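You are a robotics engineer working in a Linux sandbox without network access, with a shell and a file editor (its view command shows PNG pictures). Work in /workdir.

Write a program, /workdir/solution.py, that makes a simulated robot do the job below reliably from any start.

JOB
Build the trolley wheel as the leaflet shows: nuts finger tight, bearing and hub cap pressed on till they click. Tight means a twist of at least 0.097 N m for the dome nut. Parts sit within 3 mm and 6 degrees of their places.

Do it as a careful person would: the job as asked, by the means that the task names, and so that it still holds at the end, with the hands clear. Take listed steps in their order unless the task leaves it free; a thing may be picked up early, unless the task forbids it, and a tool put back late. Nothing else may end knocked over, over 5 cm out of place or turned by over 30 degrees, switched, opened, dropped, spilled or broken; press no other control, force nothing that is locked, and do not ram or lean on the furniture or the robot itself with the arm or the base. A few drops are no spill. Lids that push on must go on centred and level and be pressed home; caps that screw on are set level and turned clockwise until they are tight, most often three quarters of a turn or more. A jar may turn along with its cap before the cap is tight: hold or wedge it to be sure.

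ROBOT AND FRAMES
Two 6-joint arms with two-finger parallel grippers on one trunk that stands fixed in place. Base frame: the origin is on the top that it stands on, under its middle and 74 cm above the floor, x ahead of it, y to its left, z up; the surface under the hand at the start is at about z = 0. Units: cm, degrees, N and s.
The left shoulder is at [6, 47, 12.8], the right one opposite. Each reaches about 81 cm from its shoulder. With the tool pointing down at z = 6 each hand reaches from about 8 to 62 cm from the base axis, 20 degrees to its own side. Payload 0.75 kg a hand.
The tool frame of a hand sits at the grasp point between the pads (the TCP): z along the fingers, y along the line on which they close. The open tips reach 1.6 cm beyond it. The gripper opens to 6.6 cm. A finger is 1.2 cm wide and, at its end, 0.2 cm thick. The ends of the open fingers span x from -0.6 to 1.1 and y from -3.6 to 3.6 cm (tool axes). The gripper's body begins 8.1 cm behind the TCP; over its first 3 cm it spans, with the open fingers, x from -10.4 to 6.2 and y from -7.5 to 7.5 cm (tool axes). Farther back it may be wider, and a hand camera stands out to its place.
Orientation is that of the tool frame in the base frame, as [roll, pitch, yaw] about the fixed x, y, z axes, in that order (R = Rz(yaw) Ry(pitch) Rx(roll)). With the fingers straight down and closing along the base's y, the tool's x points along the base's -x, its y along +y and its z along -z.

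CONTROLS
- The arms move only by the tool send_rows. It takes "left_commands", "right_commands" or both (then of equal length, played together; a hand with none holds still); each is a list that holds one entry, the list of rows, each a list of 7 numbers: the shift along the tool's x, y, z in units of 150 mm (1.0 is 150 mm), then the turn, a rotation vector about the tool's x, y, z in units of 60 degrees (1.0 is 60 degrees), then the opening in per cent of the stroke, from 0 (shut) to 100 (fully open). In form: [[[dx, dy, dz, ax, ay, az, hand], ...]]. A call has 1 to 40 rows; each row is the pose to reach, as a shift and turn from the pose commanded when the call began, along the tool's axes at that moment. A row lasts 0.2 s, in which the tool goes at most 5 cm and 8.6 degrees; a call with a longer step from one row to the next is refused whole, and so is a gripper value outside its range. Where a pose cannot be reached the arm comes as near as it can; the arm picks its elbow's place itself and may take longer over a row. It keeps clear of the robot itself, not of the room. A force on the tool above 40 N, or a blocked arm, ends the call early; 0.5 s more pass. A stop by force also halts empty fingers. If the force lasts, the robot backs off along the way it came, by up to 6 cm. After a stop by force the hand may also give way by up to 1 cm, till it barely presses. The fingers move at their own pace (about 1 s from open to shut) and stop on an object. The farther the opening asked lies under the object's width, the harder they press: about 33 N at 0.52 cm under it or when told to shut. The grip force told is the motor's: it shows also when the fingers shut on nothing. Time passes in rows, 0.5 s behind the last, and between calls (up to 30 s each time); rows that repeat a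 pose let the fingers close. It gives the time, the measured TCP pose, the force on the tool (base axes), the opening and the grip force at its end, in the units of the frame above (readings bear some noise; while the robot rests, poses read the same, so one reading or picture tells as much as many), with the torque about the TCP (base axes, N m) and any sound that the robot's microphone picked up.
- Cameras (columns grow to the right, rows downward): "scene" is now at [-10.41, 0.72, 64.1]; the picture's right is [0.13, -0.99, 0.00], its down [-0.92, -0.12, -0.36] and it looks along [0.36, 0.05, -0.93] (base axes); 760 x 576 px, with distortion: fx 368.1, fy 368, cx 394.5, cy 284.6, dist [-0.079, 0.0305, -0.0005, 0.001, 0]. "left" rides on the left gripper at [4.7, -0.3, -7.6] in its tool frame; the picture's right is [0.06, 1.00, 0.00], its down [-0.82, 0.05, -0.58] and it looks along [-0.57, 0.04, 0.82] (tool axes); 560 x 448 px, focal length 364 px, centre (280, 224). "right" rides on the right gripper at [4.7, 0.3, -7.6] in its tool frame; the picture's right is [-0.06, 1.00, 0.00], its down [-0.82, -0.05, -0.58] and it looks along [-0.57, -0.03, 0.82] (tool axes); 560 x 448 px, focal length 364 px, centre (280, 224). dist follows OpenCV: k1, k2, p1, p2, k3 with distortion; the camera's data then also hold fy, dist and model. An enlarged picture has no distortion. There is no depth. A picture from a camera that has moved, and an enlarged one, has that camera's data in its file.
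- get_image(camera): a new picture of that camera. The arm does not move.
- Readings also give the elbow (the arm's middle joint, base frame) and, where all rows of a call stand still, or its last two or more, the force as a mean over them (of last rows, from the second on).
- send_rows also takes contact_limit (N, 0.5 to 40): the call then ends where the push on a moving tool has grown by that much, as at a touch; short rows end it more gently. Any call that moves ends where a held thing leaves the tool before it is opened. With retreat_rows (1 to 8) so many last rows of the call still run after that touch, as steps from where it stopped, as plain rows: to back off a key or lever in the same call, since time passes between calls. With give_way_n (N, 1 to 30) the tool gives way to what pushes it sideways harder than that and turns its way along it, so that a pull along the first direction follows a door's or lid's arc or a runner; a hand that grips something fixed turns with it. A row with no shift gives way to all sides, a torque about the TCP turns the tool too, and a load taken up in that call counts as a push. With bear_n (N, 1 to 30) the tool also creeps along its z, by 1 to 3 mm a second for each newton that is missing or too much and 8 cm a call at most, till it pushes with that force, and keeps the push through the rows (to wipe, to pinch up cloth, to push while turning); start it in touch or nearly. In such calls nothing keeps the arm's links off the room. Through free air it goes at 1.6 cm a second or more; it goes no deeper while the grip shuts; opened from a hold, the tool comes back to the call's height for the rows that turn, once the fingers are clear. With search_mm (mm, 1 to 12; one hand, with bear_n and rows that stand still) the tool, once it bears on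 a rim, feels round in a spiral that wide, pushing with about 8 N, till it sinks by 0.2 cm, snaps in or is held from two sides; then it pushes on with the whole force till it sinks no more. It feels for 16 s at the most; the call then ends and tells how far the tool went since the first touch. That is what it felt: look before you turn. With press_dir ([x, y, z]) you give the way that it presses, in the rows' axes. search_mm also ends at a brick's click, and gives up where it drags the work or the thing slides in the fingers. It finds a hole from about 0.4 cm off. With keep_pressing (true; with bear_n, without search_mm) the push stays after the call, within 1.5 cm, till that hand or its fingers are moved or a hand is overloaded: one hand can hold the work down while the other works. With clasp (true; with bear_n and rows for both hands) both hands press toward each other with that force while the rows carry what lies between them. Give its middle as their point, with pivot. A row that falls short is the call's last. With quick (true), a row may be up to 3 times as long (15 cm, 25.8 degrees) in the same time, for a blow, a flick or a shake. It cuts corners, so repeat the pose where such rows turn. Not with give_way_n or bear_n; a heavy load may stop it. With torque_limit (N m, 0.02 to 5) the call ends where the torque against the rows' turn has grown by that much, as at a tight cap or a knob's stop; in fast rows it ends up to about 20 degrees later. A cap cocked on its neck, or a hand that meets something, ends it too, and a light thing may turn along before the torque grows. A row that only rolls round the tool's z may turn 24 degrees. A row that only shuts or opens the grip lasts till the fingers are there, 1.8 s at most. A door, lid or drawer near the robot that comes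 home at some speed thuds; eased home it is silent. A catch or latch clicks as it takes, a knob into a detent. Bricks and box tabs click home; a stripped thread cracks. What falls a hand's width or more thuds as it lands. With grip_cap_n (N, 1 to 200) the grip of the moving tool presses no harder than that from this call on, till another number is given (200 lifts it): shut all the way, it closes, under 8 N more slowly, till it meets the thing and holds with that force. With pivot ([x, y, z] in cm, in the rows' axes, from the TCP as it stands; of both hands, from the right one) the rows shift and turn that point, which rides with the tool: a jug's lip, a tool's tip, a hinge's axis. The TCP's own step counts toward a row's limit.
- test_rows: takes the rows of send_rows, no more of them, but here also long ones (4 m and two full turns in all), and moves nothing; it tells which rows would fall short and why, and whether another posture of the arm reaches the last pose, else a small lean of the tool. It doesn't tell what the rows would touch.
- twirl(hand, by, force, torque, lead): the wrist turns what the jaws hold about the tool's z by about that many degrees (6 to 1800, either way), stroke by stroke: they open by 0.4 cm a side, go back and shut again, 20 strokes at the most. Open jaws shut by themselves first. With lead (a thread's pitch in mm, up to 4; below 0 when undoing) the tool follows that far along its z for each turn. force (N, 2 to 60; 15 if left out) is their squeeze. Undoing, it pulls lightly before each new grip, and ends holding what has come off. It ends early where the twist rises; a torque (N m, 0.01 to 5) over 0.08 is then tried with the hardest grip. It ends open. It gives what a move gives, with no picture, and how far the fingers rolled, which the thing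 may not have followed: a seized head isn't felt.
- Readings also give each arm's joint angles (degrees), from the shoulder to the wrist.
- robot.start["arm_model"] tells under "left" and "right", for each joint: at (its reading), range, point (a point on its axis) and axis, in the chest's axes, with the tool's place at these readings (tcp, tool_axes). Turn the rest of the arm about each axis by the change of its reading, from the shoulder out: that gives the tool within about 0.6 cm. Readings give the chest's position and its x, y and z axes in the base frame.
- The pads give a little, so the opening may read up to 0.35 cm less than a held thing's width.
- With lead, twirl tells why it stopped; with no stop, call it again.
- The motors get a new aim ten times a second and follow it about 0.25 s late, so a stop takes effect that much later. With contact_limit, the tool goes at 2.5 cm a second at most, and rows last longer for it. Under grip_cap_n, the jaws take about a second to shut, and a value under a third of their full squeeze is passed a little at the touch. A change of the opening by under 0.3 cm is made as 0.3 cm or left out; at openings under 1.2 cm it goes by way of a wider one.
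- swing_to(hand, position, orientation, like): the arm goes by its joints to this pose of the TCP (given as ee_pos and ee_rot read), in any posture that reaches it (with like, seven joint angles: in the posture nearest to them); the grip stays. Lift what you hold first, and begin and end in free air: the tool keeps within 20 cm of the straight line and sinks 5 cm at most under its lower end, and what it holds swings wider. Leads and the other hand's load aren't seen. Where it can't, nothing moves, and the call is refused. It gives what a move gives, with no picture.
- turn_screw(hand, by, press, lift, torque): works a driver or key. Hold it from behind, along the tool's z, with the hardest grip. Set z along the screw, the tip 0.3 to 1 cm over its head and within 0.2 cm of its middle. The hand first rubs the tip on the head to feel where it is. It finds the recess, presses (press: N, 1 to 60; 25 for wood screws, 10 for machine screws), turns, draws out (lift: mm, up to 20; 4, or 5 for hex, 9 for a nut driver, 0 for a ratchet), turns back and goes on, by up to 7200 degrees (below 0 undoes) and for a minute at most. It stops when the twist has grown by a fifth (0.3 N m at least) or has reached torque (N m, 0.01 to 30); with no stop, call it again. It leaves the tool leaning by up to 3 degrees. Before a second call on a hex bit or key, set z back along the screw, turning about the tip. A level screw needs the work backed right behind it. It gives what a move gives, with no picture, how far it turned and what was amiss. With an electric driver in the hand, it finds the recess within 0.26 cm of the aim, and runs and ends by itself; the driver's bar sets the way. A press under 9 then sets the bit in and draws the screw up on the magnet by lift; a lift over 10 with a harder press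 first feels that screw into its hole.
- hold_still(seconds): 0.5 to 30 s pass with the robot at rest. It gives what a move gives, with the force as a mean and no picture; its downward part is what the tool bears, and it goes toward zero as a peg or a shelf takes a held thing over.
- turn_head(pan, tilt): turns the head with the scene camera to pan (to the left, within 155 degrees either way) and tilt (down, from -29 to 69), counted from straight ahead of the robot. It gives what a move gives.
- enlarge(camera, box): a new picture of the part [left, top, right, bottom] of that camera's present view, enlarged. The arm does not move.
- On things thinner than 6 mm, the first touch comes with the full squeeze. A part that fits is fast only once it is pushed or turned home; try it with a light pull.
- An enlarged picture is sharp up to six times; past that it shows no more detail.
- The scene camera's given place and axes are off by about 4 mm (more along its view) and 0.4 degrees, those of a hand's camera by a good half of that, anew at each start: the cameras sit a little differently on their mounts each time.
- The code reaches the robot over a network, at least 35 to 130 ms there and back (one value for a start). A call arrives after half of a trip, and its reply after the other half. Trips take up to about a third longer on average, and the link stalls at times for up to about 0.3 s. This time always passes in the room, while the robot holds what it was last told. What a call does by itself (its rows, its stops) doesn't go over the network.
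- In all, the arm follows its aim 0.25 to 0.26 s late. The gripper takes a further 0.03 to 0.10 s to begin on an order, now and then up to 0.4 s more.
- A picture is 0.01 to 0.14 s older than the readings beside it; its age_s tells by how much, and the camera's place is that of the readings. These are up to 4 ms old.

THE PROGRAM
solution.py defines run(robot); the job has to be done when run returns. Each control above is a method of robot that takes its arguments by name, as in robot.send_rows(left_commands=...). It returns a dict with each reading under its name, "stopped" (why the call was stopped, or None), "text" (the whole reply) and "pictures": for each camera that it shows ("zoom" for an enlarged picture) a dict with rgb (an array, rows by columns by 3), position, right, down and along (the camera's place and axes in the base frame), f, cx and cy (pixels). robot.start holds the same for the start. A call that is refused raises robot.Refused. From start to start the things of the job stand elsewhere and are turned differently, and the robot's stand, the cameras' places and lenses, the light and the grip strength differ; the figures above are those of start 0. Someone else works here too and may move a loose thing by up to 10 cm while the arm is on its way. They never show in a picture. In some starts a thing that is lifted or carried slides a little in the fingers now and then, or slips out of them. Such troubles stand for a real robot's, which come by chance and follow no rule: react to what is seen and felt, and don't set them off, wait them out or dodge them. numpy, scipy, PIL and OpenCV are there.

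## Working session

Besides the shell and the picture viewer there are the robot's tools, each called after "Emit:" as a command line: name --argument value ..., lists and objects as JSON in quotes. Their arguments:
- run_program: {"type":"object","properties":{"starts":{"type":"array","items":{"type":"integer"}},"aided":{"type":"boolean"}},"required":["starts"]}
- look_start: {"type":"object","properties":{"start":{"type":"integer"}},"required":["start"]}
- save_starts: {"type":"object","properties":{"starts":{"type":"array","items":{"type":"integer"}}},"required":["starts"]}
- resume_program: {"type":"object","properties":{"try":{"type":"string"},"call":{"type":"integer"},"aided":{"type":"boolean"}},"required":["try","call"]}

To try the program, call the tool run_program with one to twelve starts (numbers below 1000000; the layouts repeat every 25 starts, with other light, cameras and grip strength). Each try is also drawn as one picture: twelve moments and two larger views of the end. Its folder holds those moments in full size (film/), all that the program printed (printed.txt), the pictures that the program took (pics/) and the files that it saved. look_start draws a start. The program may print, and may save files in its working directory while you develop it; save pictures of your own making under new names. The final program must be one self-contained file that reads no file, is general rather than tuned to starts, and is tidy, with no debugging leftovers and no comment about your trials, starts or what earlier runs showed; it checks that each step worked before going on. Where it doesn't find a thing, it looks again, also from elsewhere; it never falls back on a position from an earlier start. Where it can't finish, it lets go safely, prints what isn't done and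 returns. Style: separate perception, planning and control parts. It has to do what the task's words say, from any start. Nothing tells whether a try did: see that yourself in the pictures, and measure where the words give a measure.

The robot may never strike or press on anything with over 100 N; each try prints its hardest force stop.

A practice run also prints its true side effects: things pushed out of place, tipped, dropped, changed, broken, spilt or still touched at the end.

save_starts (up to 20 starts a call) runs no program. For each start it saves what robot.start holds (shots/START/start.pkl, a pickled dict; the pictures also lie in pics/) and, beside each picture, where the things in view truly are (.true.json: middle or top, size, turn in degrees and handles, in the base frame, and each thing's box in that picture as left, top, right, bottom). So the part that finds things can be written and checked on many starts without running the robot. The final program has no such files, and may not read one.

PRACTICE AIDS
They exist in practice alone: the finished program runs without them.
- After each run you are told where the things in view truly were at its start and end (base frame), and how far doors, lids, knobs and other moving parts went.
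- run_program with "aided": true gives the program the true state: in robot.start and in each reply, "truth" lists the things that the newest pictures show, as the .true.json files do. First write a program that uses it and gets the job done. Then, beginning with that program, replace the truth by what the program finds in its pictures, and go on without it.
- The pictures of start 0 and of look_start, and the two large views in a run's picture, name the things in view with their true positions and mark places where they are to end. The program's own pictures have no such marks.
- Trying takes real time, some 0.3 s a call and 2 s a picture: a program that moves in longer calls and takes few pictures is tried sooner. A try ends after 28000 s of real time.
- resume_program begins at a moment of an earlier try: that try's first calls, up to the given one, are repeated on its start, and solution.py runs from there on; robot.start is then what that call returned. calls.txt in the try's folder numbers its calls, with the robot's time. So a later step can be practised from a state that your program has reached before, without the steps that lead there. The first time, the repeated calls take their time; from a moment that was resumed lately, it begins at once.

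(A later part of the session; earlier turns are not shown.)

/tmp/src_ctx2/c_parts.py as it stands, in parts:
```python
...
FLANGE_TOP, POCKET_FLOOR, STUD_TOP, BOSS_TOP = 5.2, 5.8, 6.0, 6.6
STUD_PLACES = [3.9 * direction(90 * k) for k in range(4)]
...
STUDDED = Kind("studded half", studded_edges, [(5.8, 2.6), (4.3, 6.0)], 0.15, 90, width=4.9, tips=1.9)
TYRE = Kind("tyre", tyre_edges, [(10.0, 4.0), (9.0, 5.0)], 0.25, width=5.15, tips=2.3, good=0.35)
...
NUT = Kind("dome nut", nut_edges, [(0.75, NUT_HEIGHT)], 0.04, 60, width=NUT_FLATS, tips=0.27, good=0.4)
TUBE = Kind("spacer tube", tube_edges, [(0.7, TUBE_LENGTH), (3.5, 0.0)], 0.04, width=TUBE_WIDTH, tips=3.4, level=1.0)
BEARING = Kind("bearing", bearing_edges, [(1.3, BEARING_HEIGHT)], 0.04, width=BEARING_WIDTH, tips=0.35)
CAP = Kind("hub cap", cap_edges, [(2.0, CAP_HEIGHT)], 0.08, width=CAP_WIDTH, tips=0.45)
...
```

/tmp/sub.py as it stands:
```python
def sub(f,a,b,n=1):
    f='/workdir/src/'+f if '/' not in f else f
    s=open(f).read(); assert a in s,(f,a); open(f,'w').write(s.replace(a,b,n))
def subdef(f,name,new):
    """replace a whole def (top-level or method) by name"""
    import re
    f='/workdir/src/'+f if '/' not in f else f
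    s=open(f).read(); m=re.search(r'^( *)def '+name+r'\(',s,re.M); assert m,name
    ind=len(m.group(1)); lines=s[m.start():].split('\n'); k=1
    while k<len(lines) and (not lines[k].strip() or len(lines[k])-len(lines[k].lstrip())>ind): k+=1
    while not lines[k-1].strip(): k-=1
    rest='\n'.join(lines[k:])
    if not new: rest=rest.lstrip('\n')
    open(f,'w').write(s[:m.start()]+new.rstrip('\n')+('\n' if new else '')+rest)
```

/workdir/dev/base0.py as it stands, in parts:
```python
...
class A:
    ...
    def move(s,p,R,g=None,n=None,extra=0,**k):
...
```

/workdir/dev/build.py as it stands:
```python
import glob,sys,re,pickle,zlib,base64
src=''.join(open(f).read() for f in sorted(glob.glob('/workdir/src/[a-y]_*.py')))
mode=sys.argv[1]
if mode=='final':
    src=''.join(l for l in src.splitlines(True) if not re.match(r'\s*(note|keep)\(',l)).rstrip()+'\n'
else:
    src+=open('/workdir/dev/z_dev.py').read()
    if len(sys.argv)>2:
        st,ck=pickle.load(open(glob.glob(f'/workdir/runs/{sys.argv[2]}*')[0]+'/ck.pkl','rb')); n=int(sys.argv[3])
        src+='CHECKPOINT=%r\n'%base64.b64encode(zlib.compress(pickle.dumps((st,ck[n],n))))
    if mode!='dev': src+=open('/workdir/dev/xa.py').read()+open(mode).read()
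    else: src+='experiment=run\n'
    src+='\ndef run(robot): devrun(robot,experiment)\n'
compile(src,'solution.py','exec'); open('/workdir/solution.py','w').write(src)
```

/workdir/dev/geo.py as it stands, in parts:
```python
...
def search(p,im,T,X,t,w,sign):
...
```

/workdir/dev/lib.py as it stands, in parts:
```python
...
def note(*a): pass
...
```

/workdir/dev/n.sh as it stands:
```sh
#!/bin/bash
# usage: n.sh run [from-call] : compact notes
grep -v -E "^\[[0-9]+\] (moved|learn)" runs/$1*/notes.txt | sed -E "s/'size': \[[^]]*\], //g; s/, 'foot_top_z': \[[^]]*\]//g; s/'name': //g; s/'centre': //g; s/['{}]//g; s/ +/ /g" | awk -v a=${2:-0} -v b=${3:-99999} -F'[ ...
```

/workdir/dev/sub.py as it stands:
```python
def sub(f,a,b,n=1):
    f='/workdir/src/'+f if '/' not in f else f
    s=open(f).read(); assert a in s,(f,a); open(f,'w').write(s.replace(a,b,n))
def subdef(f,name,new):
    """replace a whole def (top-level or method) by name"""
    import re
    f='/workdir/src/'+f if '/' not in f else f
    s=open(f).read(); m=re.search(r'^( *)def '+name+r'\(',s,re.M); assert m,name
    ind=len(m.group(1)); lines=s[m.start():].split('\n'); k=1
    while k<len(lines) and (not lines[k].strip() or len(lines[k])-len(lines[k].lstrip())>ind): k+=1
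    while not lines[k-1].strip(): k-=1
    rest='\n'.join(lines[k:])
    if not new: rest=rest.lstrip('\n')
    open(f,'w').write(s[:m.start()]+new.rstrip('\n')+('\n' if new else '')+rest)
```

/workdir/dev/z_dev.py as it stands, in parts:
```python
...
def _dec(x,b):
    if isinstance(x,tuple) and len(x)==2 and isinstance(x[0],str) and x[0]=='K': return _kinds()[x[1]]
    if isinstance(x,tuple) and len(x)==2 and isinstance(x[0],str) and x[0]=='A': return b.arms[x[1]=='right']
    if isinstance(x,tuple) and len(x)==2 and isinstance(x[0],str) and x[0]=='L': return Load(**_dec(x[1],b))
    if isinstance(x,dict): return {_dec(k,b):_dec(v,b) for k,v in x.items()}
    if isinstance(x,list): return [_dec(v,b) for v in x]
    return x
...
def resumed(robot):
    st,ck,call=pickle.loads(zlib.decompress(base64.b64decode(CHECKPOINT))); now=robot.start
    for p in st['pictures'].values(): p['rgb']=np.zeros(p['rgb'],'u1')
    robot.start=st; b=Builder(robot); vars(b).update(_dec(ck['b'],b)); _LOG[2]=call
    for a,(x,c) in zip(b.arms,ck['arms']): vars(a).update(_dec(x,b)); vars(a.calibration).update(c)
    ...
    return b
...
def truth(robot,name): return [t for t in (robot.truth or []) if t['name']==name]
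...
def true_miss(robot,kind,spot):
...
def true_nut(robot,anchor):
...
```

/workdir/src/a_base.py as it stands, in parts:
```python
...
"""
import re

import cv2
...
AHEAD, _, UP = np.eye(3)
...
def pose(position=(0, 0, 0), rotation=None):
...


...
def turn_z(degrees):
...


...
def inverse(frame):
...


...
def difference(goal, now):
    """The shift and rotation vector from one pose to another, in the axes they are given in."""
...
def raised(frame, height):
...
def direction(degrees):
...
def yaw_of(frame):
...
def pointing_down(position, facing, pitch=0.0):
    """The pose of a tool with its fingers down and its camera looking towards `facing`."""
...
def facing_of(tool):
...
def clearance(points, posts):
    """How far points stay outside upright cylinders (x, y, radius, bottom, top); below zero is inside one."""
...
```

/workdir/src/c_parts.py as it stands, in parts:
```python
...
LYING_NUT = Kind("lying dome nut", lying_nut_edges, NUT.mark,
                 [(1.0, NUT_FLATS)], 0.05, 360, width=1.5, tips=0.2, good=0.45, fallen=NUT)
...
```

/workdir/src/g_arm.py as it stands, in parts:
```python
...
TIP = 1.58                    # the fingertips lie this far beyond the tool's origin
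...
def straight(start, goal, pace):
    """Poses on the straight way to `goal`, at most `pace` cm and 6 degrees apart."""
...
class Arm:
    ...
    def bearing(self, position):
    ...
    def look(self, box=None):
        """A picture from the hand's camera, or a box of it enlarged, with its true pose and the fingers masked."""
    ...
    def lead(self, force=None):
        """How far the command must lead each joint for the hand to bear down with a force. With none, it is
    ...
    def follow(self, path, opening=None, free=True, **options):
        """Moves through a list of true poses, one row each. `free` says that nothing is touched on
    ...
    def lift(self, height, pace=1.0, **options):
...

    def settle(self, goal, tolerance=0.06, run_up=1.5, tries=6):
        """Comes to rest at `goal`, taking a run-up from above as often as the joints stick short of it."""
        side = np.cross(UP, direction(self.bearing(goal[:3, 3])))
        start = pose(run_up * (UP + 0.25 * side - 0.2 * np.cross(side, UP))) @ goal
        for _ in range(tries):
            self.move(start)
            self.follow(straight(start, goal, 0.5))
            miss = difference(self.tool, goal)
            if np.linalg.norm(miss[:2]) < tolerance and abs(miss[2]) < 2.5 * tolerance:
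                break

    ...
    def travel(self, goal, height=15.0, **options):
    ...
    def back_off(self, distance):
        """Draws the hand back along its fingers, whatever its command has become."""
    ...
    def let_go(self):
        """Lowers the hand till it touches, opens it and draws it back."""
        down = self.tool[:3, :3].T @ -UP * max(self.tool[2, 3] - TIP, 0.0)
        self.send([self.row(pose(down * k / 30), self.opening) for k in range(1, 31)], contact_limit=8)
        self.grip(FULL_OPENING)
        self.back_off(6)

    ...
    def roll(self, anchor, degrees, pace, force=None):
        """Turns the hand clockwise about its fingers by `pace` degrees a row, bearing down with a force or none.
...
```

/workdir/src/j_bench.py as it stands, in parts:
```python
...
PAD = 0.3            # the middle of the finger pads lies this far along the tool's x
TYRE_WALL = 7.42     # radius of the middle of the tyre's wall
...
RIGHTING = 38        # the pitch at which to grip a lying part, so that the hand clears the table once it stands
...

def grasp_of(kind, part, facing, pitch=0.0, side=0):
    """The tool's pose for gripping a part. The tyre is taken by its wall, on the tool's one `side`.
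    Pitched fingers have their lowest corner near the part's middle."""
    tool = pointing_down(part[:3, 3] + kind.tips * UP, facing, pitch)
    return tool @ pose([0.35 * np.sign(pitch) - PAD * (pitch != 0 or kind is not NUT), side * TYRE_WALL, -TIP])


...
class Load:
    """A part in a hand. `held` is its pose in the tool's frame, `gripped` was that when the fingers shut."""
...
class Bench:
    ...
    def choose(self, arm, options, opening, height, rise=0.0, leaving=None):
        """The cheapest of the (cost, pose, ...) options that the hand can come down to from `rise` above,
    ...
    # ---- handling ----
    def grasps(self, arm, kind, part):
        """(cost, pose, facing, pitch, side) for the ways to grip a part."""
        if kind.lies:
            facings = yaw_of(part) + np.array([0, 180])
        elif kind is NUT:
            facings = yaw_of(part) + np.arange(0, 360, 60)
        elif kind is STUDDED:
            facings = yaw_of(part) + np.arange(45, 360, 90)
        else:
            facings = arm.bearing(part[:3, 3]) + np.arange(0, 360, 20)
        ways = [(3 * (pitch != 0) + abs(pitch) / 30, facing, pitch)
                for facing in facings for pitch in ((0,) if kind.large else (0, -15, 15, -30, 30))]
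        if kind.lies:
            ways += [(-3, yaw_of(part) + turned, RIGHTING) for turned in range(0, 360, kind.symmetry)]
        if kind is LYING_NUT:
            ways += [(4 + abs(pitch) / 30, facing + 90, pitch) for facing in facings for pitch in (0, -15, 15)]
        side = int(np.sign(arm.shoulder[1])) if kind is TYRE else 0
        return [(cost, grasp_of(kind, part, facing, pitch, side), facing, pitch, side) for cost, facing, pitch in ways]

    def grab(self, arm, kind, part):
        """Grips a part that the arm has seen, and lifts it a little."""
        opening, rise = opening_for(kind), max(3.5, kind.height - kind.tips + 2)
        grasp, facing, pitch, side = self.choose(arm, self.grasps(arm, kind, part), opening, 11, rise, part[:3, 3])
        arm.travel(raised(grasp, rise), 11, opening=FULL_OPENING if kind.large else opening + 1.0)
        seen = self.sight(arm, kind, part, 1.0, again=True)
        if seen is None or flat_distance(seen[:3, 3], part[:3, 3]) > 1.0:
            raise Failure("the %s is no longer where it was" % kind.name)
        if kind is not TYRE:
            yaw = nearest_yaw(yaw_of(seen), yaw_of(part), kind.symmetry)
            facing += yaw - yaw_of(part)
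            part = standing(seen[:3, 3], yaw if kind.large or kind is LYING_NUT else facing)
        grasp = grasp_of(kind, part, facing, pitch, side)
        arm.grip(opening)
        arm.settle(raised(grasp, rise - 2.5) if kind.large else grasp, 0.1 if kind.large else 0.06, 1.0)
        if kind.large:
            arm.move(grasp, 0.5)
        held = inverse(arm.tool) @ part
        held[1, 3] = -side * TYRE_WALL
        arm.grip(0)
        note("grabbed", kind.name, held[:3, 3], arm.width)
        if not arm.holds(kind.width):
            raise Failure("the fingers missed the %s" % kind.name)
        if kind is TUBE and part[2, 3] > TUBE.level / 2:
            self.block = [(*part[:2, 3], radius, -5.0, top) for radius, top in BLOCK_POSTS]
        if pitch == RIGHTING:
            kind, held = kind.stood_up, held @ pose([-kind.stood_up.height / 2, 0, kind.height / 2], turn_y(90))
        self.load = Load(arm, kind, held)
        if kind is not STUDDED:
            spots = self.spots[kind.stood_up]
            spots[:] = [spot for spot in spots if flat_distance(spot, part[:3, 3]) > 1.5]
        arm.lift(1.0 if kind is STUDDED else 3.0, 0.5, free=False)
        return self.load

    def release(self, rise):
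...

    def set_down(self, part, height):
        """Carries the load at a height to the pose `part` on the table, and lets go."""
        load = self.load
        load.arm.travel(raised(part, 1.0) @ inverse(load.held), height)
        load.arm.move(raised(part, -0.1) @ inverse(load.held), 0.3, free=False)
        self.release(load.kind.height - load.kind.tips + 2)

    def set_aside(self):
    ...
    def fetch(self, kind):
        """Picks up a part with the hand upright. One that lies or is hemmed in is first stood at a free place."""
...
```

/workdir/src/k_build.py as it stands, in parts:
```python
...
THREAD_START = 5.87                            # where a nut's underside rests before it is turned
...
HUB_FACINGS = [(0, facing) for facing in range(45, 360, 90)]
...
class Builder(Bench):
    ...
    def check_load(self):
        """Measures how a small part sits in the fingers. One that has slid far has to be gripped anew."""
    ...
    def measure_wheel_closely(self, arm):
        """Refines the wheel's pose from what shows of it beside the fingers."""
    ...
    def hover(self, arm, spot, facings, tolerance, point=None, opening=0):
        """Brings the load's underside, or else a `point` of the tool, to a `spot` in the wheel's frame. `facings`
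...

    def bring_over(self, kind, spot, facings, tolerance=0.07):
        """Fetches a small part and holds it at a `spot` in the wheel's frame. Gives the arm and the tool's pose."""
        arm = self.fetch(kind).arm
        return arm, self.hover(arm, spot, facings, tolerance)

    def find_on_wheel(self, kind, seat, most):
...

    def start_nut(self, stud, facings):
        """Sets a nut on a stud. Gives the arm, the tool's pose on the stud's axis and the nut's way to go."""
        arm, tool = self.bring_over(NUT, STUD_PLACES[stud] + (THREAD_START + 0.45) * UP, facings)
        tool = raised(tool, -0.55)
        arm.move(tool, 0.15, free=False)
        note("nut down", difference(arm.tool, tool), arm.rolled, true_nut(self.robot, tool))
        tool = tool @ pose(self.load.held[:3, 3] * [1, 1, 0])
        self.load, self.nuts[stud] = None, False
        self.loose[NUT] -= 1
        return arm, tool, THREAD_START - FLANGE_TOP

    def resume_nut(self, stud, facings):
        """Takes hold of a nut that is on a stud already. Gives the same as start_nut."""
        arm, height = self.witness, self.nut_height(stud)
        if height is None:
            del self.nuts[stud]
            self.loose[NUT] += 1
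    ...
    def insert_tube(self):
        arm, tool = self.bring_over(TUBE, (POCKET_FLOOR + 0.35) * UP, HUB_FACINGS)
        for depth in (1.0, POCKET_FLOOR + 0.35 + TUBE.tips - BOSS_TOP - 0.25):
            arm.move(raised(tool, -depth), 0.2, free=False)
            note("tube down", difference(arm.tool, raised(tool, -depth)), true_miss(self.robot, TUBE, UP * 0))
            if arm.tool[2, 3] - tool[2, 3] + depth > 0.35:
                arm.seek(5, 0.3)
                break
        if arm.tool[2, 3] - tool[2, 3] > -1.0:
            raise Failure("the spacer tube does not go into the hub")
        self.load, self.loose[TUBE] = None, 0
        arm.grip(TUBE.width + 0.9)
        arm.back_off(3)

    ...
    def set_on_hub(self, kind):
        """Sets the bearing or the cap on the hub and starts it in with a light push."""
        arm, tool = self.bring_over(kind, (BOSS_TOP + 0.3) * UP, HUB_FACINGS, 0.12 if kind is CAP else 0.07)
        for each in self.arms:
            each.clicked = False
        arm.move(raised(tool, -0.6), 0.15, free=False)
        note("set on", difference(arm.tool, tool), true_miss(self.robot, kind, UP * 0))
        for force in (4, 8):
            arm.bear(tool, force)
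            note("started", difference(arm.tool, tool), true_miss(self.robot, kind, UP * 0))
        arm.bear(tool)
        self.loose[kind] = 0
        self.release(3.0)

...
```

```bash
cd /workdir && for f in $(grep -l "was stopped" runs/03[3-7]*/notes.txt); do echo "== $f $(cat $(dirname $f)/printed.txt | cut -c1-60)"; python3 - $f <<'E'
import sys,re
L=[re.sub(' +',' ',l.rstrip()) for l in open(sys.argv[1]) if l.startswith('[')]
for i,l in enumerate(L):
    if 'FAILURE' in l and 'was stopped' in l:
        step=[x for x in L[:i] if '=====' in x][-1:]
        prev=[x for x in L[:i] if not re.search('TEXT|force|learn',x)][-3:]
        print(step,l[:110]); [print('     ',p[:90]) for p in prev]
E
done
```

```text
== runs/033_start151/notes.txt The wheel is built.
['[919] ===== the spacer tube'] [959] FAILURE the left arm was stopped: stopped in row 5 (left hand): the force on the tool passed its limit a
      [956] moved left [20.97 29.92 2.17] [-0.06 -0.03 -0.3 ] [-0.17 -1.67 0.14 -0. -0.02 0. ] [
      [957] moved left [21.15 29.71 2.09] [0.18 0.07 0.62] [ 0.12 1.34 -0.6 0.59 -1.62 -1.36] [ 
      [958] moved left [20.98 29.95 2.27] [-0.05 -0. -0.2 ] [-0.22 -1.65 0.01 0.09 0.44 0.04] [-
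['[919] ===== the spacer tube'] [984] FAILURE the left arm was stopped: stopped in row 6 (left hand): the force on the tool passed its limit a
      [981] moved left [21.02 30.02 2.4 ] [-0.02 0.06 -0.08] [-0.1 -1.83 0.11 -0.01 0.26 -0.11] 
      [982] moved left [21.03 29.85 1.82] [0.05 0.22 0.35] [ 0.25 1.66 -0.82 0.55 -1.97 -1.62] [
      [983] moved left [20.94 29.93 2.39] [-0.1 -0.02 -0.09] [-0.35 -1.98 -0.26 0.06 0.23 -0.38]
== runs/033_start152/notes.txt Stopped: a pose is out of the left arm's reach. Not done: th
The hands could not be parked: a pose is out of the left arm
['[1004] ===== the spacer tube'] [1056] FAILURE the left arm was stopped: stopped in row 5 (left hand): the force on the tool passed its limit 
      [1050] chose 6.2 [46.11 19.14 1.48] -72.58 38.0
      [1053] moved left [45.71 18.64 5.94] [-0.4 -0.51 0.97] [-0.61 0.91 -0.04 0.01 -0.68 -0.08]
      [1054] locate lying spacer tube 0.54 30 [46.19 20.08 -0.22] 91.42 0.0
== runs/033_start153/notes.txt The wheel is built.
['[45] ===== the tyre'] [59] FAILURE the left arm was stopped: stopped in row 8 (left hand): the held thing left the tool; the command
      [56] moved left [25.85 31.84 6.01] [ 0.03 0.09 -0.03] [ 0.29 0.01 -0.01 -0.03 -0.04 0.25] 
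      [57] moved left [25.83 31.74 4. ] [ 0.01 -0.01 0.16] [ 0.23 0.26 0.15 -0.05 -0.37 0.27] [ 
      [58] grabbed tyre [ 0.33 -7.42 4.05] 5.11
== runs/033_start155/notes.txt The wheel is built.
['[63] ===== the tyre'] [83] FAILURE the left arm was stopped: stopped in row 6 (left hand): the held thing left the tool; the command
      [81] locate studded half 0.88 266 [ 14.8 -10.5 -0.09] -34.85 0.15
      [81] locate outer half 0.49 148 [ 14.77 -10.59 -0.1 ] -34.85 0.31
      [82] chose 1.04 [13.5 -3.15 11.84] 93.71 0.05
== runs/033_start156/notes.txt Stopped: the dome nut is no longer where it was. Not done: t
['[477] ===== the dome nuts'] [543] FAILURE the right arm was stopped: stopped in row 5 (right hand): the force on the tool passed its limit
      [540] locate dome nut 0.29 24 [ 27.79 -34.52 0.06] 23.32 0.01
      [540] GRAB dome nut [ 27.81 -34.51 -0. ] 23 []
      [541] chose 9.89 [ 27.81 -34.51 1.85] 53.54 0.0
== runs/033_start159/notes.txt Stopped: the lying spacer tube is no longer where it was. No
['[685] ===== the spacer tube'] [775] FAILURE the right arm was stopped: stopped in row 6 (right hand): the force on the tool passed its limit
      [772] moved right [ 28.27 -36.02 2.4 ] [ 0.08 -0.14 -0.08] [ 0.42 -0.03 0.1 -0.04 -0.09 0.
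      [773] moved right [ 28.6 -35.83 2.25] [0.11 0.19 0.78] [-0.11 1.51 -0.6 0.01 -1.32 0.08] [
      [774] moved right [ 28.26 -35.8 2.44] [ 0.07 0.08 -0.04] [-0.19 -1.53 0.33 0.02 0.26 0.26]
== runs/034_start176/notes.txt The wheel is built.
['[65] ===== the tyre'] [98] FAILURE the right arm was stopped: stopped in row 8 (right hand): the held thing left the tool; the comma
      [95] moved right [ 15.55 -21.24 6.08] [ 0.09 -0.01 0.02] [ 0.18 -0.04 0.06 -0.17 -0.2 0.53
      [96] moved right [ 15.54 -21.23 3.91] [ 0.08 -0. 0.04] [ 0.45 0.03 0.06 -0.17 -0.19 0.6 ] 
      [97] grabbed tyre [0.31 7.42 3.93] 5.12
== runs/034_start186/notes.txt 
['[365] ===== the dome nuts'] [453] FAILURE the left arm was stopped: stopped in row 3 (left hand): the force on the tool passed its limit a
      [451] refine 0.81 106 [ 0.01 0.01 0.03 0.02 -0.02 0.04]
      [452] locate held dome nut 0.44 12 [-0. -0.01 -0.01 -0.01 0. -0. ]
      [452] hover miss [-0. 0.08 0.09] [-0.03 -0.12 0.08] ('true', array([ 0.01, -0.21, 7. ]), 1
== runs/036_start209/notes.txt The wheel is built.
['[73] ===== the outer half'] [85] FAILURE the right arm was stopped: stopped in row 8 (right hand): the held thing left the tool; the comma
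      [82] moved right [ 28.3 -22.37 5.54] [-0.02 0.05 0.05] [-0.16 -0.16 0.35 0.13 -0.55 -0.2 ]
      [83] moved right [ 28.33 -22.4 4.56] [0.01 0.02 0.07] [-0.11 -0.16 0.45 0.02 -0.72 -0.12] 
      [84] grabbed outer half [0.31 0. 4.55] 3.36
['[566] ===== the bearing'] [621] FAILURE the right arm was stopped: stopped in row 13 (right hand): the held thing left the tool; the com
      [615] moved right [18.46 -4.57 11.25] [-0.01 0.07 0.12] [-0.01 -2.42 -0.79 -0.12 0.18 -0.1
      [615] FAILURE the bearing lay cocked on the hub
      [620] chose 1.52 [ 15.97 -20.18 1.91] 0.07 15.0
== runs/037_start230/notes.txt outer on
['[61] ===== fit_tyre'] [81] FAILURE the left arm was stopped: stopped in row 8 (left hand): the held thing left the tool; the command
      [79] locate studded half 0.86 262 [ 14.83 -10.38 -0.21] -34.48 0.33
      [79] locate outer half 0.46 141 [ 14.76 -10.74 0.02] -34.68 0.56
      [80] chose 1.06 [13.46 -2.95 11.83] 95.45 0.16
```

```bash
cd /workdir && dev/n.sh 040_start14 215 330 | grep -E "hover miss|nut down|grabbed|=====" | head; cat > dev/x16.py <<'E'
def experiment(robot):
    b=resumed(robot); arm=b.load.arm; spot=STUD_PLACES[0]+(THREAD_START+0.45)*UP
    home=arm.tool
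    def st(tag):
        arm.look(); w=truth(robot,'studded rim half') or truth(robot,'outer rim half')
        note(tag,difference(arm.tool,home)[:3],true_miss(robot,NUT,spot),w[0]['centre'],w[0]['tilt'],w[0]['yaw'],arm.width)
        return w[0]['tilt']>1.5
    def go(g,pace):
        try: arm.move(g,pace,free=False)
        except Failure as f: note('FAIL',f)
    for off,depth,turned in [((0,0),.5,0),((0,0),.9,0),((.12,0),.8,0),((0,.2),.8,0),((-.2,0),.8,0),((0,-.28),.8,0),((0,0),.6,3),((0,0),.6,8),((0,0),.6,20),((0,0),.6,45)]:
        note('---',off,depth,turned)
        g=pose([*off,0])@home; arm.settle(g,.05,1.2,3)
        go(raised(g,-depth),.5); st('down')
        if turned: arm.roll(raised(g,-depth),turned,6,4)
        go(raised(arm.tool,2),1)
        if st('up'):
            go(raised(arm.tool,-1.3),.5); st('lowered')
            for k in range(4):
                arm.roll(arm.tool,-20,10); go(raised(arm.tool,1.3),1)
                if not st('undone'): break
                go(raised(arm.tool,-1.3),.5)
            else: return
E
```

```text
[270] grabbed dome nut [-0.09 0. 1.81] 1.22
[293] grabbed dome nut [0. 0. 1.95] 1.21
[303] hover miss [0.15 0.14 0.06] [ 0.05 -0.05 -0.23] (true, array([-0.17, -0.22, 7.1 ]), 0)
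[309] hover miss [-0.01 -0.03 -0.02] [-0.23 0.11 0.08] (true, array([-0.07, -0.02, 7.2 ]), 0)
[310] nut down [ 0.04 -0.03 0.1 0. -0. -0. ] 82.97 (nut, [20.1, 0.7, 6.7], 0, rel, -180, wheel, [16.2, 1.2], -7.0)
```

```bash
cd /workdir && python3 dev/build.py dev/x16.py 040_start14 309
```

```text
(no output)
```

Emit:
resume_program --try "040_start14" --call 309 --aided true

```text
start 14: the program ran to its end; ended at 332 s after 0 calls; force stops 0; side effects: trolley nut2 is still touched; picture: runs/044_start14/film.png
truly, at the start (base frame, cm): studded rim half middle [13.1, 0.0, 3.0], turned -8.0 degrees; trolley tyre middle [14.4, 23.5, 2.5], turned -98.0 degrees; outer rim half middle [22.2, -15.6, 2.0], turned -80.0 degrees; spacer tube middle [26.4, -34.1, 3.4], turned -78.0 degrees; dome nut middle [1.3, -6.9, 0.9], turned -99.0 degrees; dome nut middle [-2.2, -19.0, 0.9], turned -102.0 degrees; dome nut middle [6.5, -30.8, 0.9], turned -78.0 degrees; dome nut middle [8.5, -35.8, 0.9], turned -87.0 degrees; wheel bearing middle [8.5, -20.2, 0.4], turned -56.0 degrees; hub cap middle [11.2, -28.7, 0.7], turned -83.0 degrees; peg block middle [26.4, -34.1, 1.2], turned -78.0 degrees; leaflet middle [46.0, -6.4, 13.3], turned -88.0 degrees
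truly, at the end (base frame, cm): studded rim half middle [16.2, 1.2, 3.0], turned -7.0 degrees; trolley tyre middle [16.3, 1.2, 2.6], turned -102.0 degrees; outer rim half middle [16.2, 1.2, 4.6], turned -97.0 degrees; spacer tube middle [26.4, -34.1, 3.4], turned -78.0 degrees; dome nut middle [1.3, -6.9, 0.9], turned -99.0 degrees; dome nut middle [-2.2, -19.0, 0.9], turned -102.0 degrees; dome nut middle [20.0, 0.7, 7.2], turned 173.0 degrees; dome nut middle [8.5, -35.8, 0.9], turned -87.0 degrees; wheel bearing middle [8.5, -20.2, 0.4], turned -56.0 degrees; hub cap middle [11.2, -28.7, 0.7], turned -83.0 degrees; leaflet middle [46.0, -6.4, 13.3], turned -88.0 degrees; peg block middle [26.4, -34.1, 1.2], turned -78.0 degrees
ad(**_dec(x[1],b))
                                                                                        ~~~~^^^^^^^^^^^^^^^^
TypeError: Load.__init__() got an unexpected keyword argument 'gripped'
```

```bash
cd /workdir && dev/n.sh 044_start14
```

```text
[0] Traceback (most recent call last):
 File "solution.py", line 2157, in devrun
 try: f(spy)
 ~^^^^^
 File "solution.py", line 2164, in experiment
 b=resumed(robot); arm=b.load.arm; spot=STUD_PLACES[0]+(THREAD_START+0.45)*UP
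 File "solution.py", line 2122, in resumed
 robot.start=st; b=Builder(robot); vars(b).update(_dec(ck[b],b)); _LOG[2]=call
 ~~~~^^^^^^^^^^^
 File "solution.py", line 2105, in _dec
 if isinstance(x,dict): return _dec(k,b):_dec(v,b) for k,v in x.items()
 ~~~~^^^^^
 File "solution.py", line 2104, in _dec
 if isinstance(x,tuple) and len(x)==2 and isinstance(x[0],str) and x[0]==L: return Load(**_dec(x[1],b))
 ~~~~^^^^^^^^^^^^^^^^
TypeError: Load.__init__() got an unexpected keyword argument gripped

[0] real 0.01 cpu 0.5 MB 90
```

```bash
cd /workdir && python3 - <<'E'
import sys; sys.path.insert(0,'dev')
from sub import *
sub('/workdir/dev/z_dev.py',"return Load(**_dec(x[1],b))","l=Load.__new__(Load); vars(l).update(_dec(x[1],b)); return l")
E
python3 dev/build.py dev/x16.py 040_start14 309
```

```text
(no output)
```

Emit:
resume_program --try "040_start14" --call 309 --aided true

```text
start 14: the program ran to its end; ended at 426 s after 87 calls; force stops 0; side effects: trolley nut2 is still touched; picture: runs/045_start14/film.png
truly, at the start (base frame, cm): studded rim half middle [13.1, 0.0, 3.0], turned -8.0 degrees; trolley tyre middle [14.4, 23.5, 2.5], turned -98.0 degrees; outer rim half middle [22.2, -15.6, 2.0], turned -80.0 degrees; spacer tube middle [26.4, -34.1, 3.4], turned -78.0 degrees; dome nut middle [1.3, -6.9, 0.9], turned -99.0 degrees; dome nut middle [-2.2, -19.0, 0.9], turned -102.0 degrees; dome nut middle [6.5, -30.8, 0.9], turned -78.0 degrees; dome nut middle [8.5, -35.8, 0.9], turned -87.0 degrees; wheel bearing middle [8.5, -20.2, 0.4], turned -56.0 degrees; hub cap middle [11.2, -28.7, 0.7], turned -83.0 degrees; peg block middle [26.4, -34.1, 1.2], turned -78.0 degrees; leaflet middle [46.0, -6.4, 13.3], turned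 -88.0 degrees
truly, at the end (base frame, cm): studded rim half middle [16.4, 0.8, 3.0], turned -9.0 degrees; trolley tyre middle [16.5, 0.8, 2.6], turned -105.0 degrees; outer rim half middle [16.4, 0.8, 4.6], turned -99.0 degrees; spacer tube middle [26.4, -34.1, 3.4], turned -78.0 degrees; dome nut middle [1.3, -6.9, 0.9], turned -99.0 degrees; dome nut middle [-2.2, -19.0, 0.9], turned -102.0 degrees; dome nut middle [20.2, 0.6, 8.7], turned 127.0 degrees; dome nut middle [8.5, -35.8, 0.9], turned -87.0 degrees; wheel bearing middle [8.5, -20.2, 0.4], turned -56.0 degrees; hub cap middle [11.2, -28.7, 0.7], turned -83.0 degrees; leaflet middle [46.0, -6.4, 13.3], turned -88.0 degrees; peg block middle [26.4, -34.1, 1.2], turned -78.0 degrees
```

```bash
cd /workdir && dev/n.sh 045_start14
```

```text
[310] --- (0, 0) 0.5 0
[314] down [ 0.02 0. -0.46] (true, array([ 0.03, -0.02, 6.7 ]), 0) [16.2, 1.2, 3.0] 0 -7.0 1.21
[316] up [0. 0.04 1.5 ] (true, array([-0.16, 0.24, 8.7 ]), 3) [16.4, 1.0, 3.0] 0 -8.0 1.21
[316] --- (0, 0) 0.9 0
[320] down [ 0.03 0.1 -0.45] (true, array([-0.16, 0.34, 6.8 ]), 3) [16.4, 1.0, 3.0] 0 -8.0 1.22
[322] up [-0.02 0.08 1.41] (true, array([-0.16, 0.34, 8.6 ]), 3) [16.4, 1.0, 3.0] 0 -8.0 1.22
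[322] --- (0.12, 0) 0.8 0
[330] down [ 0.21 0.01 -0.48] (true, array([0.04, 0.24, 6.8 ]), 2) [16.4, 1.0, 3.0] 0 -8.0 1.22
[332] up [ 0.2 -0.04 1.51] (true, array([-0.16, 0.24, 8.7 ]), 3) [16.6, 1.0, 3.0] 0 -8.0 1.21
[332] --- (0, 0.2) 0.8 0
[338] down [ 0.06 0.22 -0.42] (true, array([-0.36, 0.44, 6.8 ]), 3) [16.6, 1.0, 3.0] 0 -8.0 1.21
[340] up [-0.02 0.19 1.5 ] (true, array([-0.36, 0.44, 8.7 ]), 3) [16.6, 1.0, 3.0] 0 -8.0 1.21
[340] --- (-0.2, 0) 0.8 0
[348] down [-0.22 0.06 -0.51] (true, array([-0.66, 0.34, 6.7 ]), 6) [16.6, 1.0, 3.0] 0 -8.0 1.22
[350] up [-0.22 0.04 1.43] (true, array([-0.56, 0.24, 8.7 ]), 6) [16.6, 1.0, 3.0] 0 -8.0 1.22
[350] --- (0, -0.28) 0.8 0
[356] down [ 0.2 -0.24 -0.5 ] (true, array([0.04, 0.04, 6.7 ]), 0) [16.4, 1.0, 3.0] 0 -8.0 1.22
[358] up [ 0.15 -0.32 1.36] (true, array([0.05, 0.21, 8.6 ]), 2) [16.4, 0.8, 3.0] 0 -9.0 1.21
[358] --- (0, 0) 0.6 3
[364] down [ 0.06 0.08 -0.44] (true, array([-0.25, 0.61, 6.8 ]), 2) [16.5, 0.8, 3.0] 0 -9.0 1.22
[367] up [-0.02 -0.03 1.52] (true, array([-0.25, 0.51, 8.7 ]), 2) [16.5, 0.8, 3.0] 0 -9.0 1.22
[367] --- (0, 0) 0.6 8
[371] down [ 0.11 0.04 -0.45] (true, array([-0.15, 0.51, 6.8 ]), 2) [16.5, 0.8, 3.0] 0 -9.0 1.22
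[374] up [ 0.01 -0.03 1.64] (true, array([-0.25, 0.51, 8.9 ]), 2) [16.5, 0.8, 3.0] 0 -9.0 1.22
[374] --- (0, 0) 0.6 20
[382] down [-0.02 0.04 -0.44] (true, array([-0.35, 0.51, 6.8 ]), 2) [16.5, 0.8, 3.0] 0 -9.0 1.22
[385] up [0.06 0.03 1.49] (true, array([-0.15, 0.51, 8.7 ]), 2) [16.5, 0.8, 3.0] 0 -9.0 1.22
[385] --- (0, 0) 0.6 45
[393] down [-0.01 0.02 -0.47] (true, array([-0.25, 0.51, 6.8 ]), 2) [16.5, 0.8, 3.0] 0 -9.0 1.22
[396] up [ 0.12 -0.08 1.46] (true, array([-0.05, 0.41, 8.7 ]), 3) [16.4, 0.8, 3.0] 0 -9.0 1.22
[396] real 158.29 cpu 1.31 MB 99
```

```bash
cd /workdir && cat > dev/x16.py <<'E'
def experiment(robot):
    b=resumed(robot); arm=b.load.arm; spot=STUD_PLACES[0]+(THREAD_START+0.45)*UP
    home=arm.tool; facing=facing_of(home)-yaw_of(b.wheel)
    tool_for=lambda: b.wheel@pointing_down(spot,facing)@pose(-b.load.held[:3,3])
    def st(tag):
        arm.look(); w=truth(robot,'studded rim half') or truth(robot,'outer rim half')
        note(tag,difference(home,arm.tool)[:3],true_miss(robot,NUT,spot),w[0]['centre'],w[0]['tilt'],w[0]['yaw'],arm.width,arm.reply[arm.side+'_force'])
        return w[0]['tilt']>1.5
    def go(g,pace):
        try: arm.move(g,pace,free=False)
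        except Failure as f: note('FAIL',f)
    for off,depth,turned in [((0,0),.9,0),((.1,0),.8,0),((0,.14),.8,0),((-.14,0),.8,0),((0,-.18),.8,0),((0,0),.6,3),((0,0),.6,8),((0,0),.6,20),((0,0),.6,45)]:
        note('---',off,depth,turned)
        arm.settle(raised(tool_for(),.3),.05,1.2,1); b.measure_wheel_closely(arm)
        try: b.check_load()
        except Failure as f: note(f)
        home=tool_for()
        g=pose([*off,0])@home; arm.settle(g,.05,1.2,4)
        go(raised(g,-depth),.5); st('down')
        if turned: arm.roll(raised(g,-depth),turned,6,4)
        go(raised(arm.tool,2),1)
        if st('up'):
            go(raised(arm.tool,-1.3),.5); st('lowered')
            for k in range(4):
                arm.roll(arm.tool,-20,10); go(raised(arm.tool,1.3),1)
                if not st('undone'): break
                go(raised(arm.tool,-1.3),.5)
            else: return
E
python3 dev/build.py dev/x16.py 040_start14 309
```

```text
(no output)
```

Emit:
resume_program --try "040_start14" --call 309 --aided true

```text
start 14: the program ran to its end; ended at 490 s after 154 calls; force stops 0; side effects: trolley nut2 is still touched; picture: runs/046_start14/film.png
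truly, at the start (base frame, cm): studded rim half middle [13.1, 0.0, 3.0], turned -8.0 degrees; trolley tyre middle [14.4, 23.5, 2.5], turned -98.0 degrees; outer rim half middle [22.2, -15.6, 2.0], turned -80.0 degrees; spacer tube middle [26.4, -34.1, 3.4], turned -78.0 degrees; dome nut middle [1.3, -6.9, 0.9], turned -99.0 degrees; dome nut middle [-2.2, -19.0, 0.9], turned -102.0 degrees; dome nut middle [6.5, -30.8, 0.9], turned -78.0 degrees; dome nut middle [8.5, -35.8, 0.9], turned -87.0 degrees; wheel bearing middle [8.5, -20.2, 0.4], turned -56.0 degrees; hub cap middle [11.2, -28.7, 0.7], turned -83.0 degrees; peg block middle [26.4, -34.1, 1.2], turned -78.0 degrees; leaflet middle [46.0, -6.4, 13.3], turned -88.0 degrees
truly, at the end (base frame, cm): studded rim half middle [17.9, -1.3, 3.0], turned -12.0 degrees; trolley tyre middle [17.9, -1.3, 2.6], turned -106.0 degrees; outer rim half middle [17.9, -1.3, 4.6], turned -102.0 degrees; spacer tube middle [26.4, -34.1, 3.4], turned -78.0 degrees; dome nut middle [1.3, -6.9, 0.9], turned -99.0 degrees; dome nut middle [-2.2, -19.0, 0.9], turned -102.0 degrees; dome nut middle [21.7, -2.1, 8.0], turned -176.0 degrees; dome nut middle [8.5, -35.8, 0.9], turned -87.0 degrees; wheel bearing middle [8.5, -20.2, 0.4], turned -56.0 degrees; hub cap middle [11.2, -28.7, 0.7], turned -83.0 degrees; leaflet middle [46.0, -6.4, 13.3], turned -88.0 degrees; peg block middle [26.4, -34.1, 1.2], turned -78.0 degrees
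```

```bash
cd /workdir && dev/n.sh 046_start14 | grep -v -E "refine|locate"
```

```text
[310] --- (0, 0) 0.9 0
[322] down [-0.06 -0.01 0.46] (true, array([ 0.03, -0.02, 6.7 ]), 0) [16.2, 1.2, 3.0] 0 -7.0 1.21 [1.8, 8.9, 15.7]
[324] up [-0.03 -0.01 -1.47] (true, array([-0.06, 0.24, 8.6 ]), 2) [16.3, 1.0, 3.0] 0 -8.0 1.21 [-0.3, 0.4, -8.0]
[324] --- (0.1, 0) 0.8 0
[332] down [-0.16 -0.02 0.46] (true, array([ 0.04, -0.06, 6.7 ]), 0) [16.4, 1.1, 3.0] 0 -8.0 1.22 [2.2, 8.1, 15.9]
[334] up [-0.26 -0.06 -1.65] (true, array([-0.15, 0.21, 8.8 ]), 3) [16.7, 1.0, 3.0] 0 -9.0 1.21 [-1.0, 1.2, -6.8]
[334] --- (0, 0.14) 0.8 0
[344] down [-0.04 -0.17 0.51] (true, array([-0.05, 0.01, 6.7 ]), 0) [16.8, 1.1, 3.0] 0 -9.0 1.21 [1.8, 3.5, 13.7]
[346] up [-0.04 -0.2 -1.53] (true, array([-0.15, 0.31, 8.7 ]), 3) [16.9, 0.9, 3.0] 0 -9.0 1.21 [-0.5, 0.0, -6.8]
[346] --- (-0.14, 0) 0.8 0
[356] down [ 0.03 -0. 0.48] (true, array([0.06, 0.08, 6.7 ]), 0) [16.9, 1.0, 3.0] 0 -10.0 1.22 [3.6, 7.6, 16.5]
[358] up [ 0.05 -0.03 -1.44] (true, array([-0.14, 0.18, 8.6 ]), 3) [17.1, 0.9, 3.0] 0 -10.0 1.21 [0.2, 0.0, -7.4]
[358] --- (0, -0.18) 0.8 0
[372] down [-0.04 0.17 0.44] (true, array([-0.04, -0.02, 6.7 ]), 0) [17.1, 0.8, 3.0] 0 -10.0 1.22 [0.2, 4.4, 11.2]
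[374] up [-0.03 0.19 -1.67] (true, array([0.09, 0.21, 8.8 ]), 2) [17.1, 0.7, 3.0] 0 -12.0 1.22 [0.9, 1.7, -6.4]
[374] --- (0, 0) 0.6 3
[388] down [-0.06 -0.07 0.44] (true, array([ 0.07, -0.06, 6.7 ]), 0) [17.1, 0.7, 3.0] 0 -11.0 1.21 [3.3, 10.1, 14.0]
[391] up [ 0. -0.03 -1.52] (true, array([-0.11, 0.21, 8.7 ]), 3) [17.2, 0.5, 3.0] 0 -12.0 1.21 [0.0, 1.3, -6.8]
[391] --- (0, 0) 0.6 8
[405] down [-0.01 -0.01 0.41] (true, array([ 0.1 , -0.02, 6.7 ]), 0) [17.2, 0.5, 3.0] 0 -13.0 1.21 [1.4, 2.6, 10.2]
[408] up [ 0.24 0.2 -0.51] (true, array([-0.28, 0.14, 7.6 ]), 5) [17.4, 0.2, 3.5] 5 -14.0 1.22 [-1.8, -1.2, -15.0]
[410] lowered [-0.13 0.34 0.41] (true, array([0.02, 0.04, 6.7 ]), 0) [17.4, 0.2, 3.0] 0 -14.0 1.22 [2.6, 3.0, 15.3]
[413] undone [-0.08 0.41 -0.93] (true, array([-0.07, 0.08, 8.1 ]), 1) [17.3, -0.4, 3.0] 0 -7.0 1.22 [0.2, 0.1, -7.6]
[413] --- (0, 0) 0.6 20
[427] down [-0.05 -0.04 0.56] (true, array([0.04, 0.04, 6.8 ]), 5) [17.3, -0.4, 3.0] 0 -8.0 1.22 [-0.1, 2.9, 4.8]
[430] up [ 0.1 0.19 -0.4 ] (true, array([-0.35, 0.11, 7.7 ]), 6) [17.6, -0.7, 3.6] 6 -9.0 1.22 [-1.6, -2.1, -15.9]
[432] lowered [-0.2 0.33 0.6 ] (true, array([0.06, 0.08, 6.7 ]), 0) [17.5, -0.7, 3.0] 0 -10.0 1.22 [1.9, 4.2, 15.0]
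[435] undone [-0.15 0.32 -0.66] (true, array([0.06, 0.08, 8. ]), 0) [17.5, -0.7, 3.0] 0 -10.0 1.22 [-0.4, 0.2, -7.6]
[435] --- (0, 0) 0.6 45
[447] down [-0.01 0.01 0.41] (true, array([ 0.06, -0.02, 6.7 ]), 0) [17.5, -0.7, 3.0] 0 -10.0 1.21 [1.5, 3.6, 10.4]
[450] up [ 0.11 0.2 -0.59] (true, array([-0.33, 0.24, 7.7 ]), 6) [17.8, -1.0, 3.6] 6 -11.0 1.22 [-1.4, -1.7, -15.2]
[452] lowered [-0.15 0.32 0.38] (true, array([-0.03, -0.06, 6.7 ]), 0) [17.7, -0.9, 3.0] 0 -11.0 1.22 [2.6, 3.2, 15.9]
[455] undone [-0.03 0.42 -0.27] (true, array([-0.23, 0.14, 7.3 ]), 4) [17.8, -1.2, 3.3] 4 -11.0 1.22 [-1.9, -2.6, -15.5]
[459] undone [-0.11 0.6 -0.32] (true, array([-0.21, 0.11, 7.4 ]), 4) [17.9, -1.3, 3.4] 4 -12.0 1.22 [-2.2, -3.3, -14.6]
[463] undone [-0.35 0.67 -0.89] (true, array([-0.01, 0.01, 8. ]), 1) [17.9, -1.3, 3.0] 0 -12.0 1.22 [1.0, 0.4, -8.1]
[463] real 302.09 cpu 3.36 MB 116
```

```bash
cd /workdir && cp -r src dev/src_ctx9 && python3 - <<'E'
import sys; sys.path.insert(0,'dev')
from sub import *
subdef('j_bench.py','grasp_of','''def grasp_of(kind, part, facing, pitch=0.0, side=0, short=0.0):
    """The tool's pose for gripping a part. The tyre is taken by its wall, on the tool's one `side`.
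    Pitched fingers have their lowest corner near the part's middle, or stay `short` of it."""
    tool = pointing_down(part[:3, 3] + kind.tips * UP + short * np.sign(pitch) * direction(facing), facing, pitch)
    return tool @ pose([0.35 * np.sign(pitch) - PAD * (pitch != 0 or kind is not NUT), side * TYRE_WALL, -TIP])
''')
subdef('j_bench.py','grasps','''    def grasps(self, arm, kind, part):
        """(cost, pose, facing, pitch, side, short) for the ways to grip a part. Beside the robot's own body the
        hand may have to come down short of it."""
        facings = all_round = arm.bearing(part[:3, 3]) + np.arange(0, 360, 20)
        if kind.lies:
            facings = yaw_of(part) + np.array([0, 180])
        elif kind is NUT:
            facings = yaw_of(part) + np.arange(0, 360, 60)
        elif kind is STUDDED:
            facings = yaw_of(part) + np.arange(45, 360, 90)
        ways = [(3 * (pitch != 0) + abs(pitch) / 30, facing, pitch, 0)
                for facing in facings for pitch in ((0,) if kind.large else (0, -15, 15, -30, 30))]
        if kind.lies:
            ways += [(-3, yaw_of(part) + turned, RIGHTING, 0) for turned in range(0, 360, kind.symmetry)]
        if kind is LYING_NUT:
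            ways += [(4 + abs(pitch) / 30, facing + 90, pitch, 0) for facing in facings for pitch in (0, -15, 15)]
        if kind.stood_up in (NUT, BEARING, CAP) and clearance(part[None, :3, 3], self.fixtures) < 5:
            ways += [(6 - abs(pitch) / 30, facing, pitch, 1.5) for facing in all_round for pitch in (-35, -20, 20, 35)]
        side = int(np.sign(arm.shoulder[1])) if kind is TYRE else 0
        return [(cost, grasp_of(kind, part, facing, pitch, side, short), facing, pitch, side, short)
                for cost, facing, pitch, short in ways]
''')
sub('j_bench.py','''        grasp, facing, pitch, side = self.choose(arm, self.grasps(arm, kind, part), opening, 11, rise, part[:3, 3])
''','''        options = self.grasps(arm, kind, part)
        grasp, facing, pitch, side, short = self.choose(arm, options, opening, 11, rise, part[:3, 3])
''')
sub('j_bench.py','''        grasp = grasp_of(kind, part, facing, pitch, side)
''','''        grasp = grasp_of(kind, part, facing, pitch, side, short)
''')
sub('j_bench.py','''            arm.move(grasp, 0.5)
''','''            arm.move(grasp, 0.5)
        elif short:
            arm.creep(grasp_of(kind, part, facing, pitch))
''')
sub('j_bench.py','''        arm.lift(1.0 if kind is STUDDED else 3.0, 0.5, free=False)
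        return self.load''','''        if short:
            arm.back_off(4)
        else:
            arm.lift(1.0 if kind is STUDDED else 3.0, 0.5, free=False)
        return self.load''')
subdef('j_bench.py','set_down','''    def set_down(self, part, height):
        """Carries the load at a height to the pose `part` on the table, lowers it till it stands, and lets go."""
        arm, kind, tool = self.load.arm, self.load.kind, part @ inverse(self.load.held)
        arm.travel(raised(tool, 1.0 if kind is STUDDED else 1.0 + kind.height - kind.tips), height)
        arm.lower(raised(tool, -0.1), 12)
        self.release(kind.height - kind.tips + 2)
''')
sub('g_arm.py','''    def settle(self''','''    def lower(self, goal, force):
        """Comes down to `goal` in short steps, but only till the hand bears on something with a force."""
        for step in straight(self.tool, goal, 0.4):
            self.follow([step], free=False)
            if self.aim[1] - self.angles[1] > self.lead(force)[1]:
                note("touched down", difference(goal, self.tool))
                break

    def creep(self, goal):
        """Moves towards `goal` as far as the robot lets the hand near its own body."""
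        with contextlib.suppress(Failure):
            self.move(goal, 0.1, free=False)

    def settle(self''')
sub('a_base.py','import re\n','import contextlib\nimport re\n')
sub('g_arm.py','self.back_off(6)','self.back_off(10)')
subdef('k_build.py','start_nut','''    def start_nut(self, stud, facings):
        """Sets a nut on a stud. Gives the arm, the tool's pose on the stud's axis and the nut's way to go.
        If that fails, the nut is turned back as it is lifted, for it may have caught the thread."""
        arm = self.fetch(NUT).arm
        try:
            tool = raised(self.hover(arm, STUD_PLACES[stud] + (THREAD_START + 0.45) * UP, facings, 0.07), -0.55)
            arm.move(tool, 0.15, free=False)
        except Failure:
            arm.move(raised(arm.tool, 2.5) @ pose(rotation=turn_z(max(-45, -168 - arm.rolled))), free=False)
            raise
        note("nut down", difference(arm.tool, tool), arm.rolled, true_nut(self.robot, tool))
        tool = tool @ pose(self.load.held[:3, 3] * [1, 1, 0])
        self.load, self.nuts[stud] = None, False
        self.loose[NUT] -= 1
        return arm, tool, THREAD_START - FLANGE_TOP
''')
subdef('k_build.py','bring_over','')
sub('k_build.py','''        arm, tool = self.bring_over(TUBE, (POCKET_FLOOR + 0.35) * UP, HUB_FACINGS)
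''','''        arm = self.fetch(TUBE).arm
        tool = self.hover(arm, (POCKET_FLOOR + 0.35) * UP, HUB_FACINGS, 0.07)
''')
sub('k_build.py','''        arm, tool = self.bring_over(kind, (BOSS_TOP + 0.3) * UP, HUB_FACINGS, 0.12 if kind is CAP else 0.07)
''','''        arm = self.fetch(kind).arm
        tool = self.hover(arm, (BOSS_TOP + 0.3) * UP, HUB_FACINGS, 0.12 if kind is CAP else 0.07)
''')
E
python3 dev/build.py dev/x13.py 040_start14 183; grep -n -B3 -A3 "def find_on_wheel" src/k_build.py
```

```text
238-                return tool_for(facing)
239-        raise Failure("the %s hand does not come to rest over the wheel" % arm.side)
240-
241:    def find_on_wheel(self, kind, seat, most):
242-        """The pose, from its `seat` in the wheel's frame, of a small part that stands up to `most` over it.
243-        None if it shows there from no side."""
244-        arm, middle = self.witness, seat + (TOPS[kind][1] + most / 2) * UP
```

Emit:
resume_program --try "040_start14" --call 183 --aided true

```text
start 14: the program ran to its end; ended at 304 s after 60 calls; force stops 0; side effects: none; picture: runs/047_start14/film.png
truly, at the start (base frame, cm): studded rim half middle [13.1, 0.0, 3.0], turned -8.0 degrees; trolley tyre middle [14.4, 23.5, 2.5], turned -98.0 degrees; outer rim half middle [22.2, -15.6, 2.0], turned -80.0 degrees; spacer tube middle [26.4, -34.1, 3.4], turned -78.0 degrees; dome nut middle [1.3, -6.9, 0.9], turned -99.0 degrees; dome nut middle [-2.2, -19.0, 0.9], turned -102.0 degrees; dome nut middle [6.5, -30.8, 0.9], turned -78.0 degrees; dome nut middle [8.5, -35.8, 0.9], turned -87.0 degrees; wheel bearing middle [8.5, -20.2, 0.4], turned -56.0 degrees; hub cap middle [11.2, -28.7, 0.7], turned -83.0 degrees; peg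 block middle [26.4, -34.1, 1.2], turned -78.0 degrees; leaflet middle [46.0, -6.4, 13.3], turned -88.0 degrees
truly, at the end (base frame, cm): studded rim half middle [16.2, 1.2, 3.0], turned -7.0 degrees; trolley tyre middle [16.3, 1.2, 2.6], turned -102.0 degrees; outer rim half middle [16.2, 1.2, 4.6], turned -97.0 degrees; spacer tube middle [26.4, -34.1, 3.4], turned -78.0 degrees; dome nut middle [1.3, -6.9, 0.9], turned -99.0 degrees; dome nut middle [-2.2, -19.0, 0.9], turned -102.0 degrees; dome nut middle [13.9, -21.9, 0.9], turned -105.0 degrees; dome nut middle [8.5, -35.8, 0.9], turned -87.0 degrees; wheel bearing middle [8.5, -20.2, 0.4], turned -56.0 degrees; hub cap middle [11.2, -28.7, 0.7], turned -83.0 degrees; peg block middle [26.4, -34.1, 1.2], turned -78.0 degrees
```

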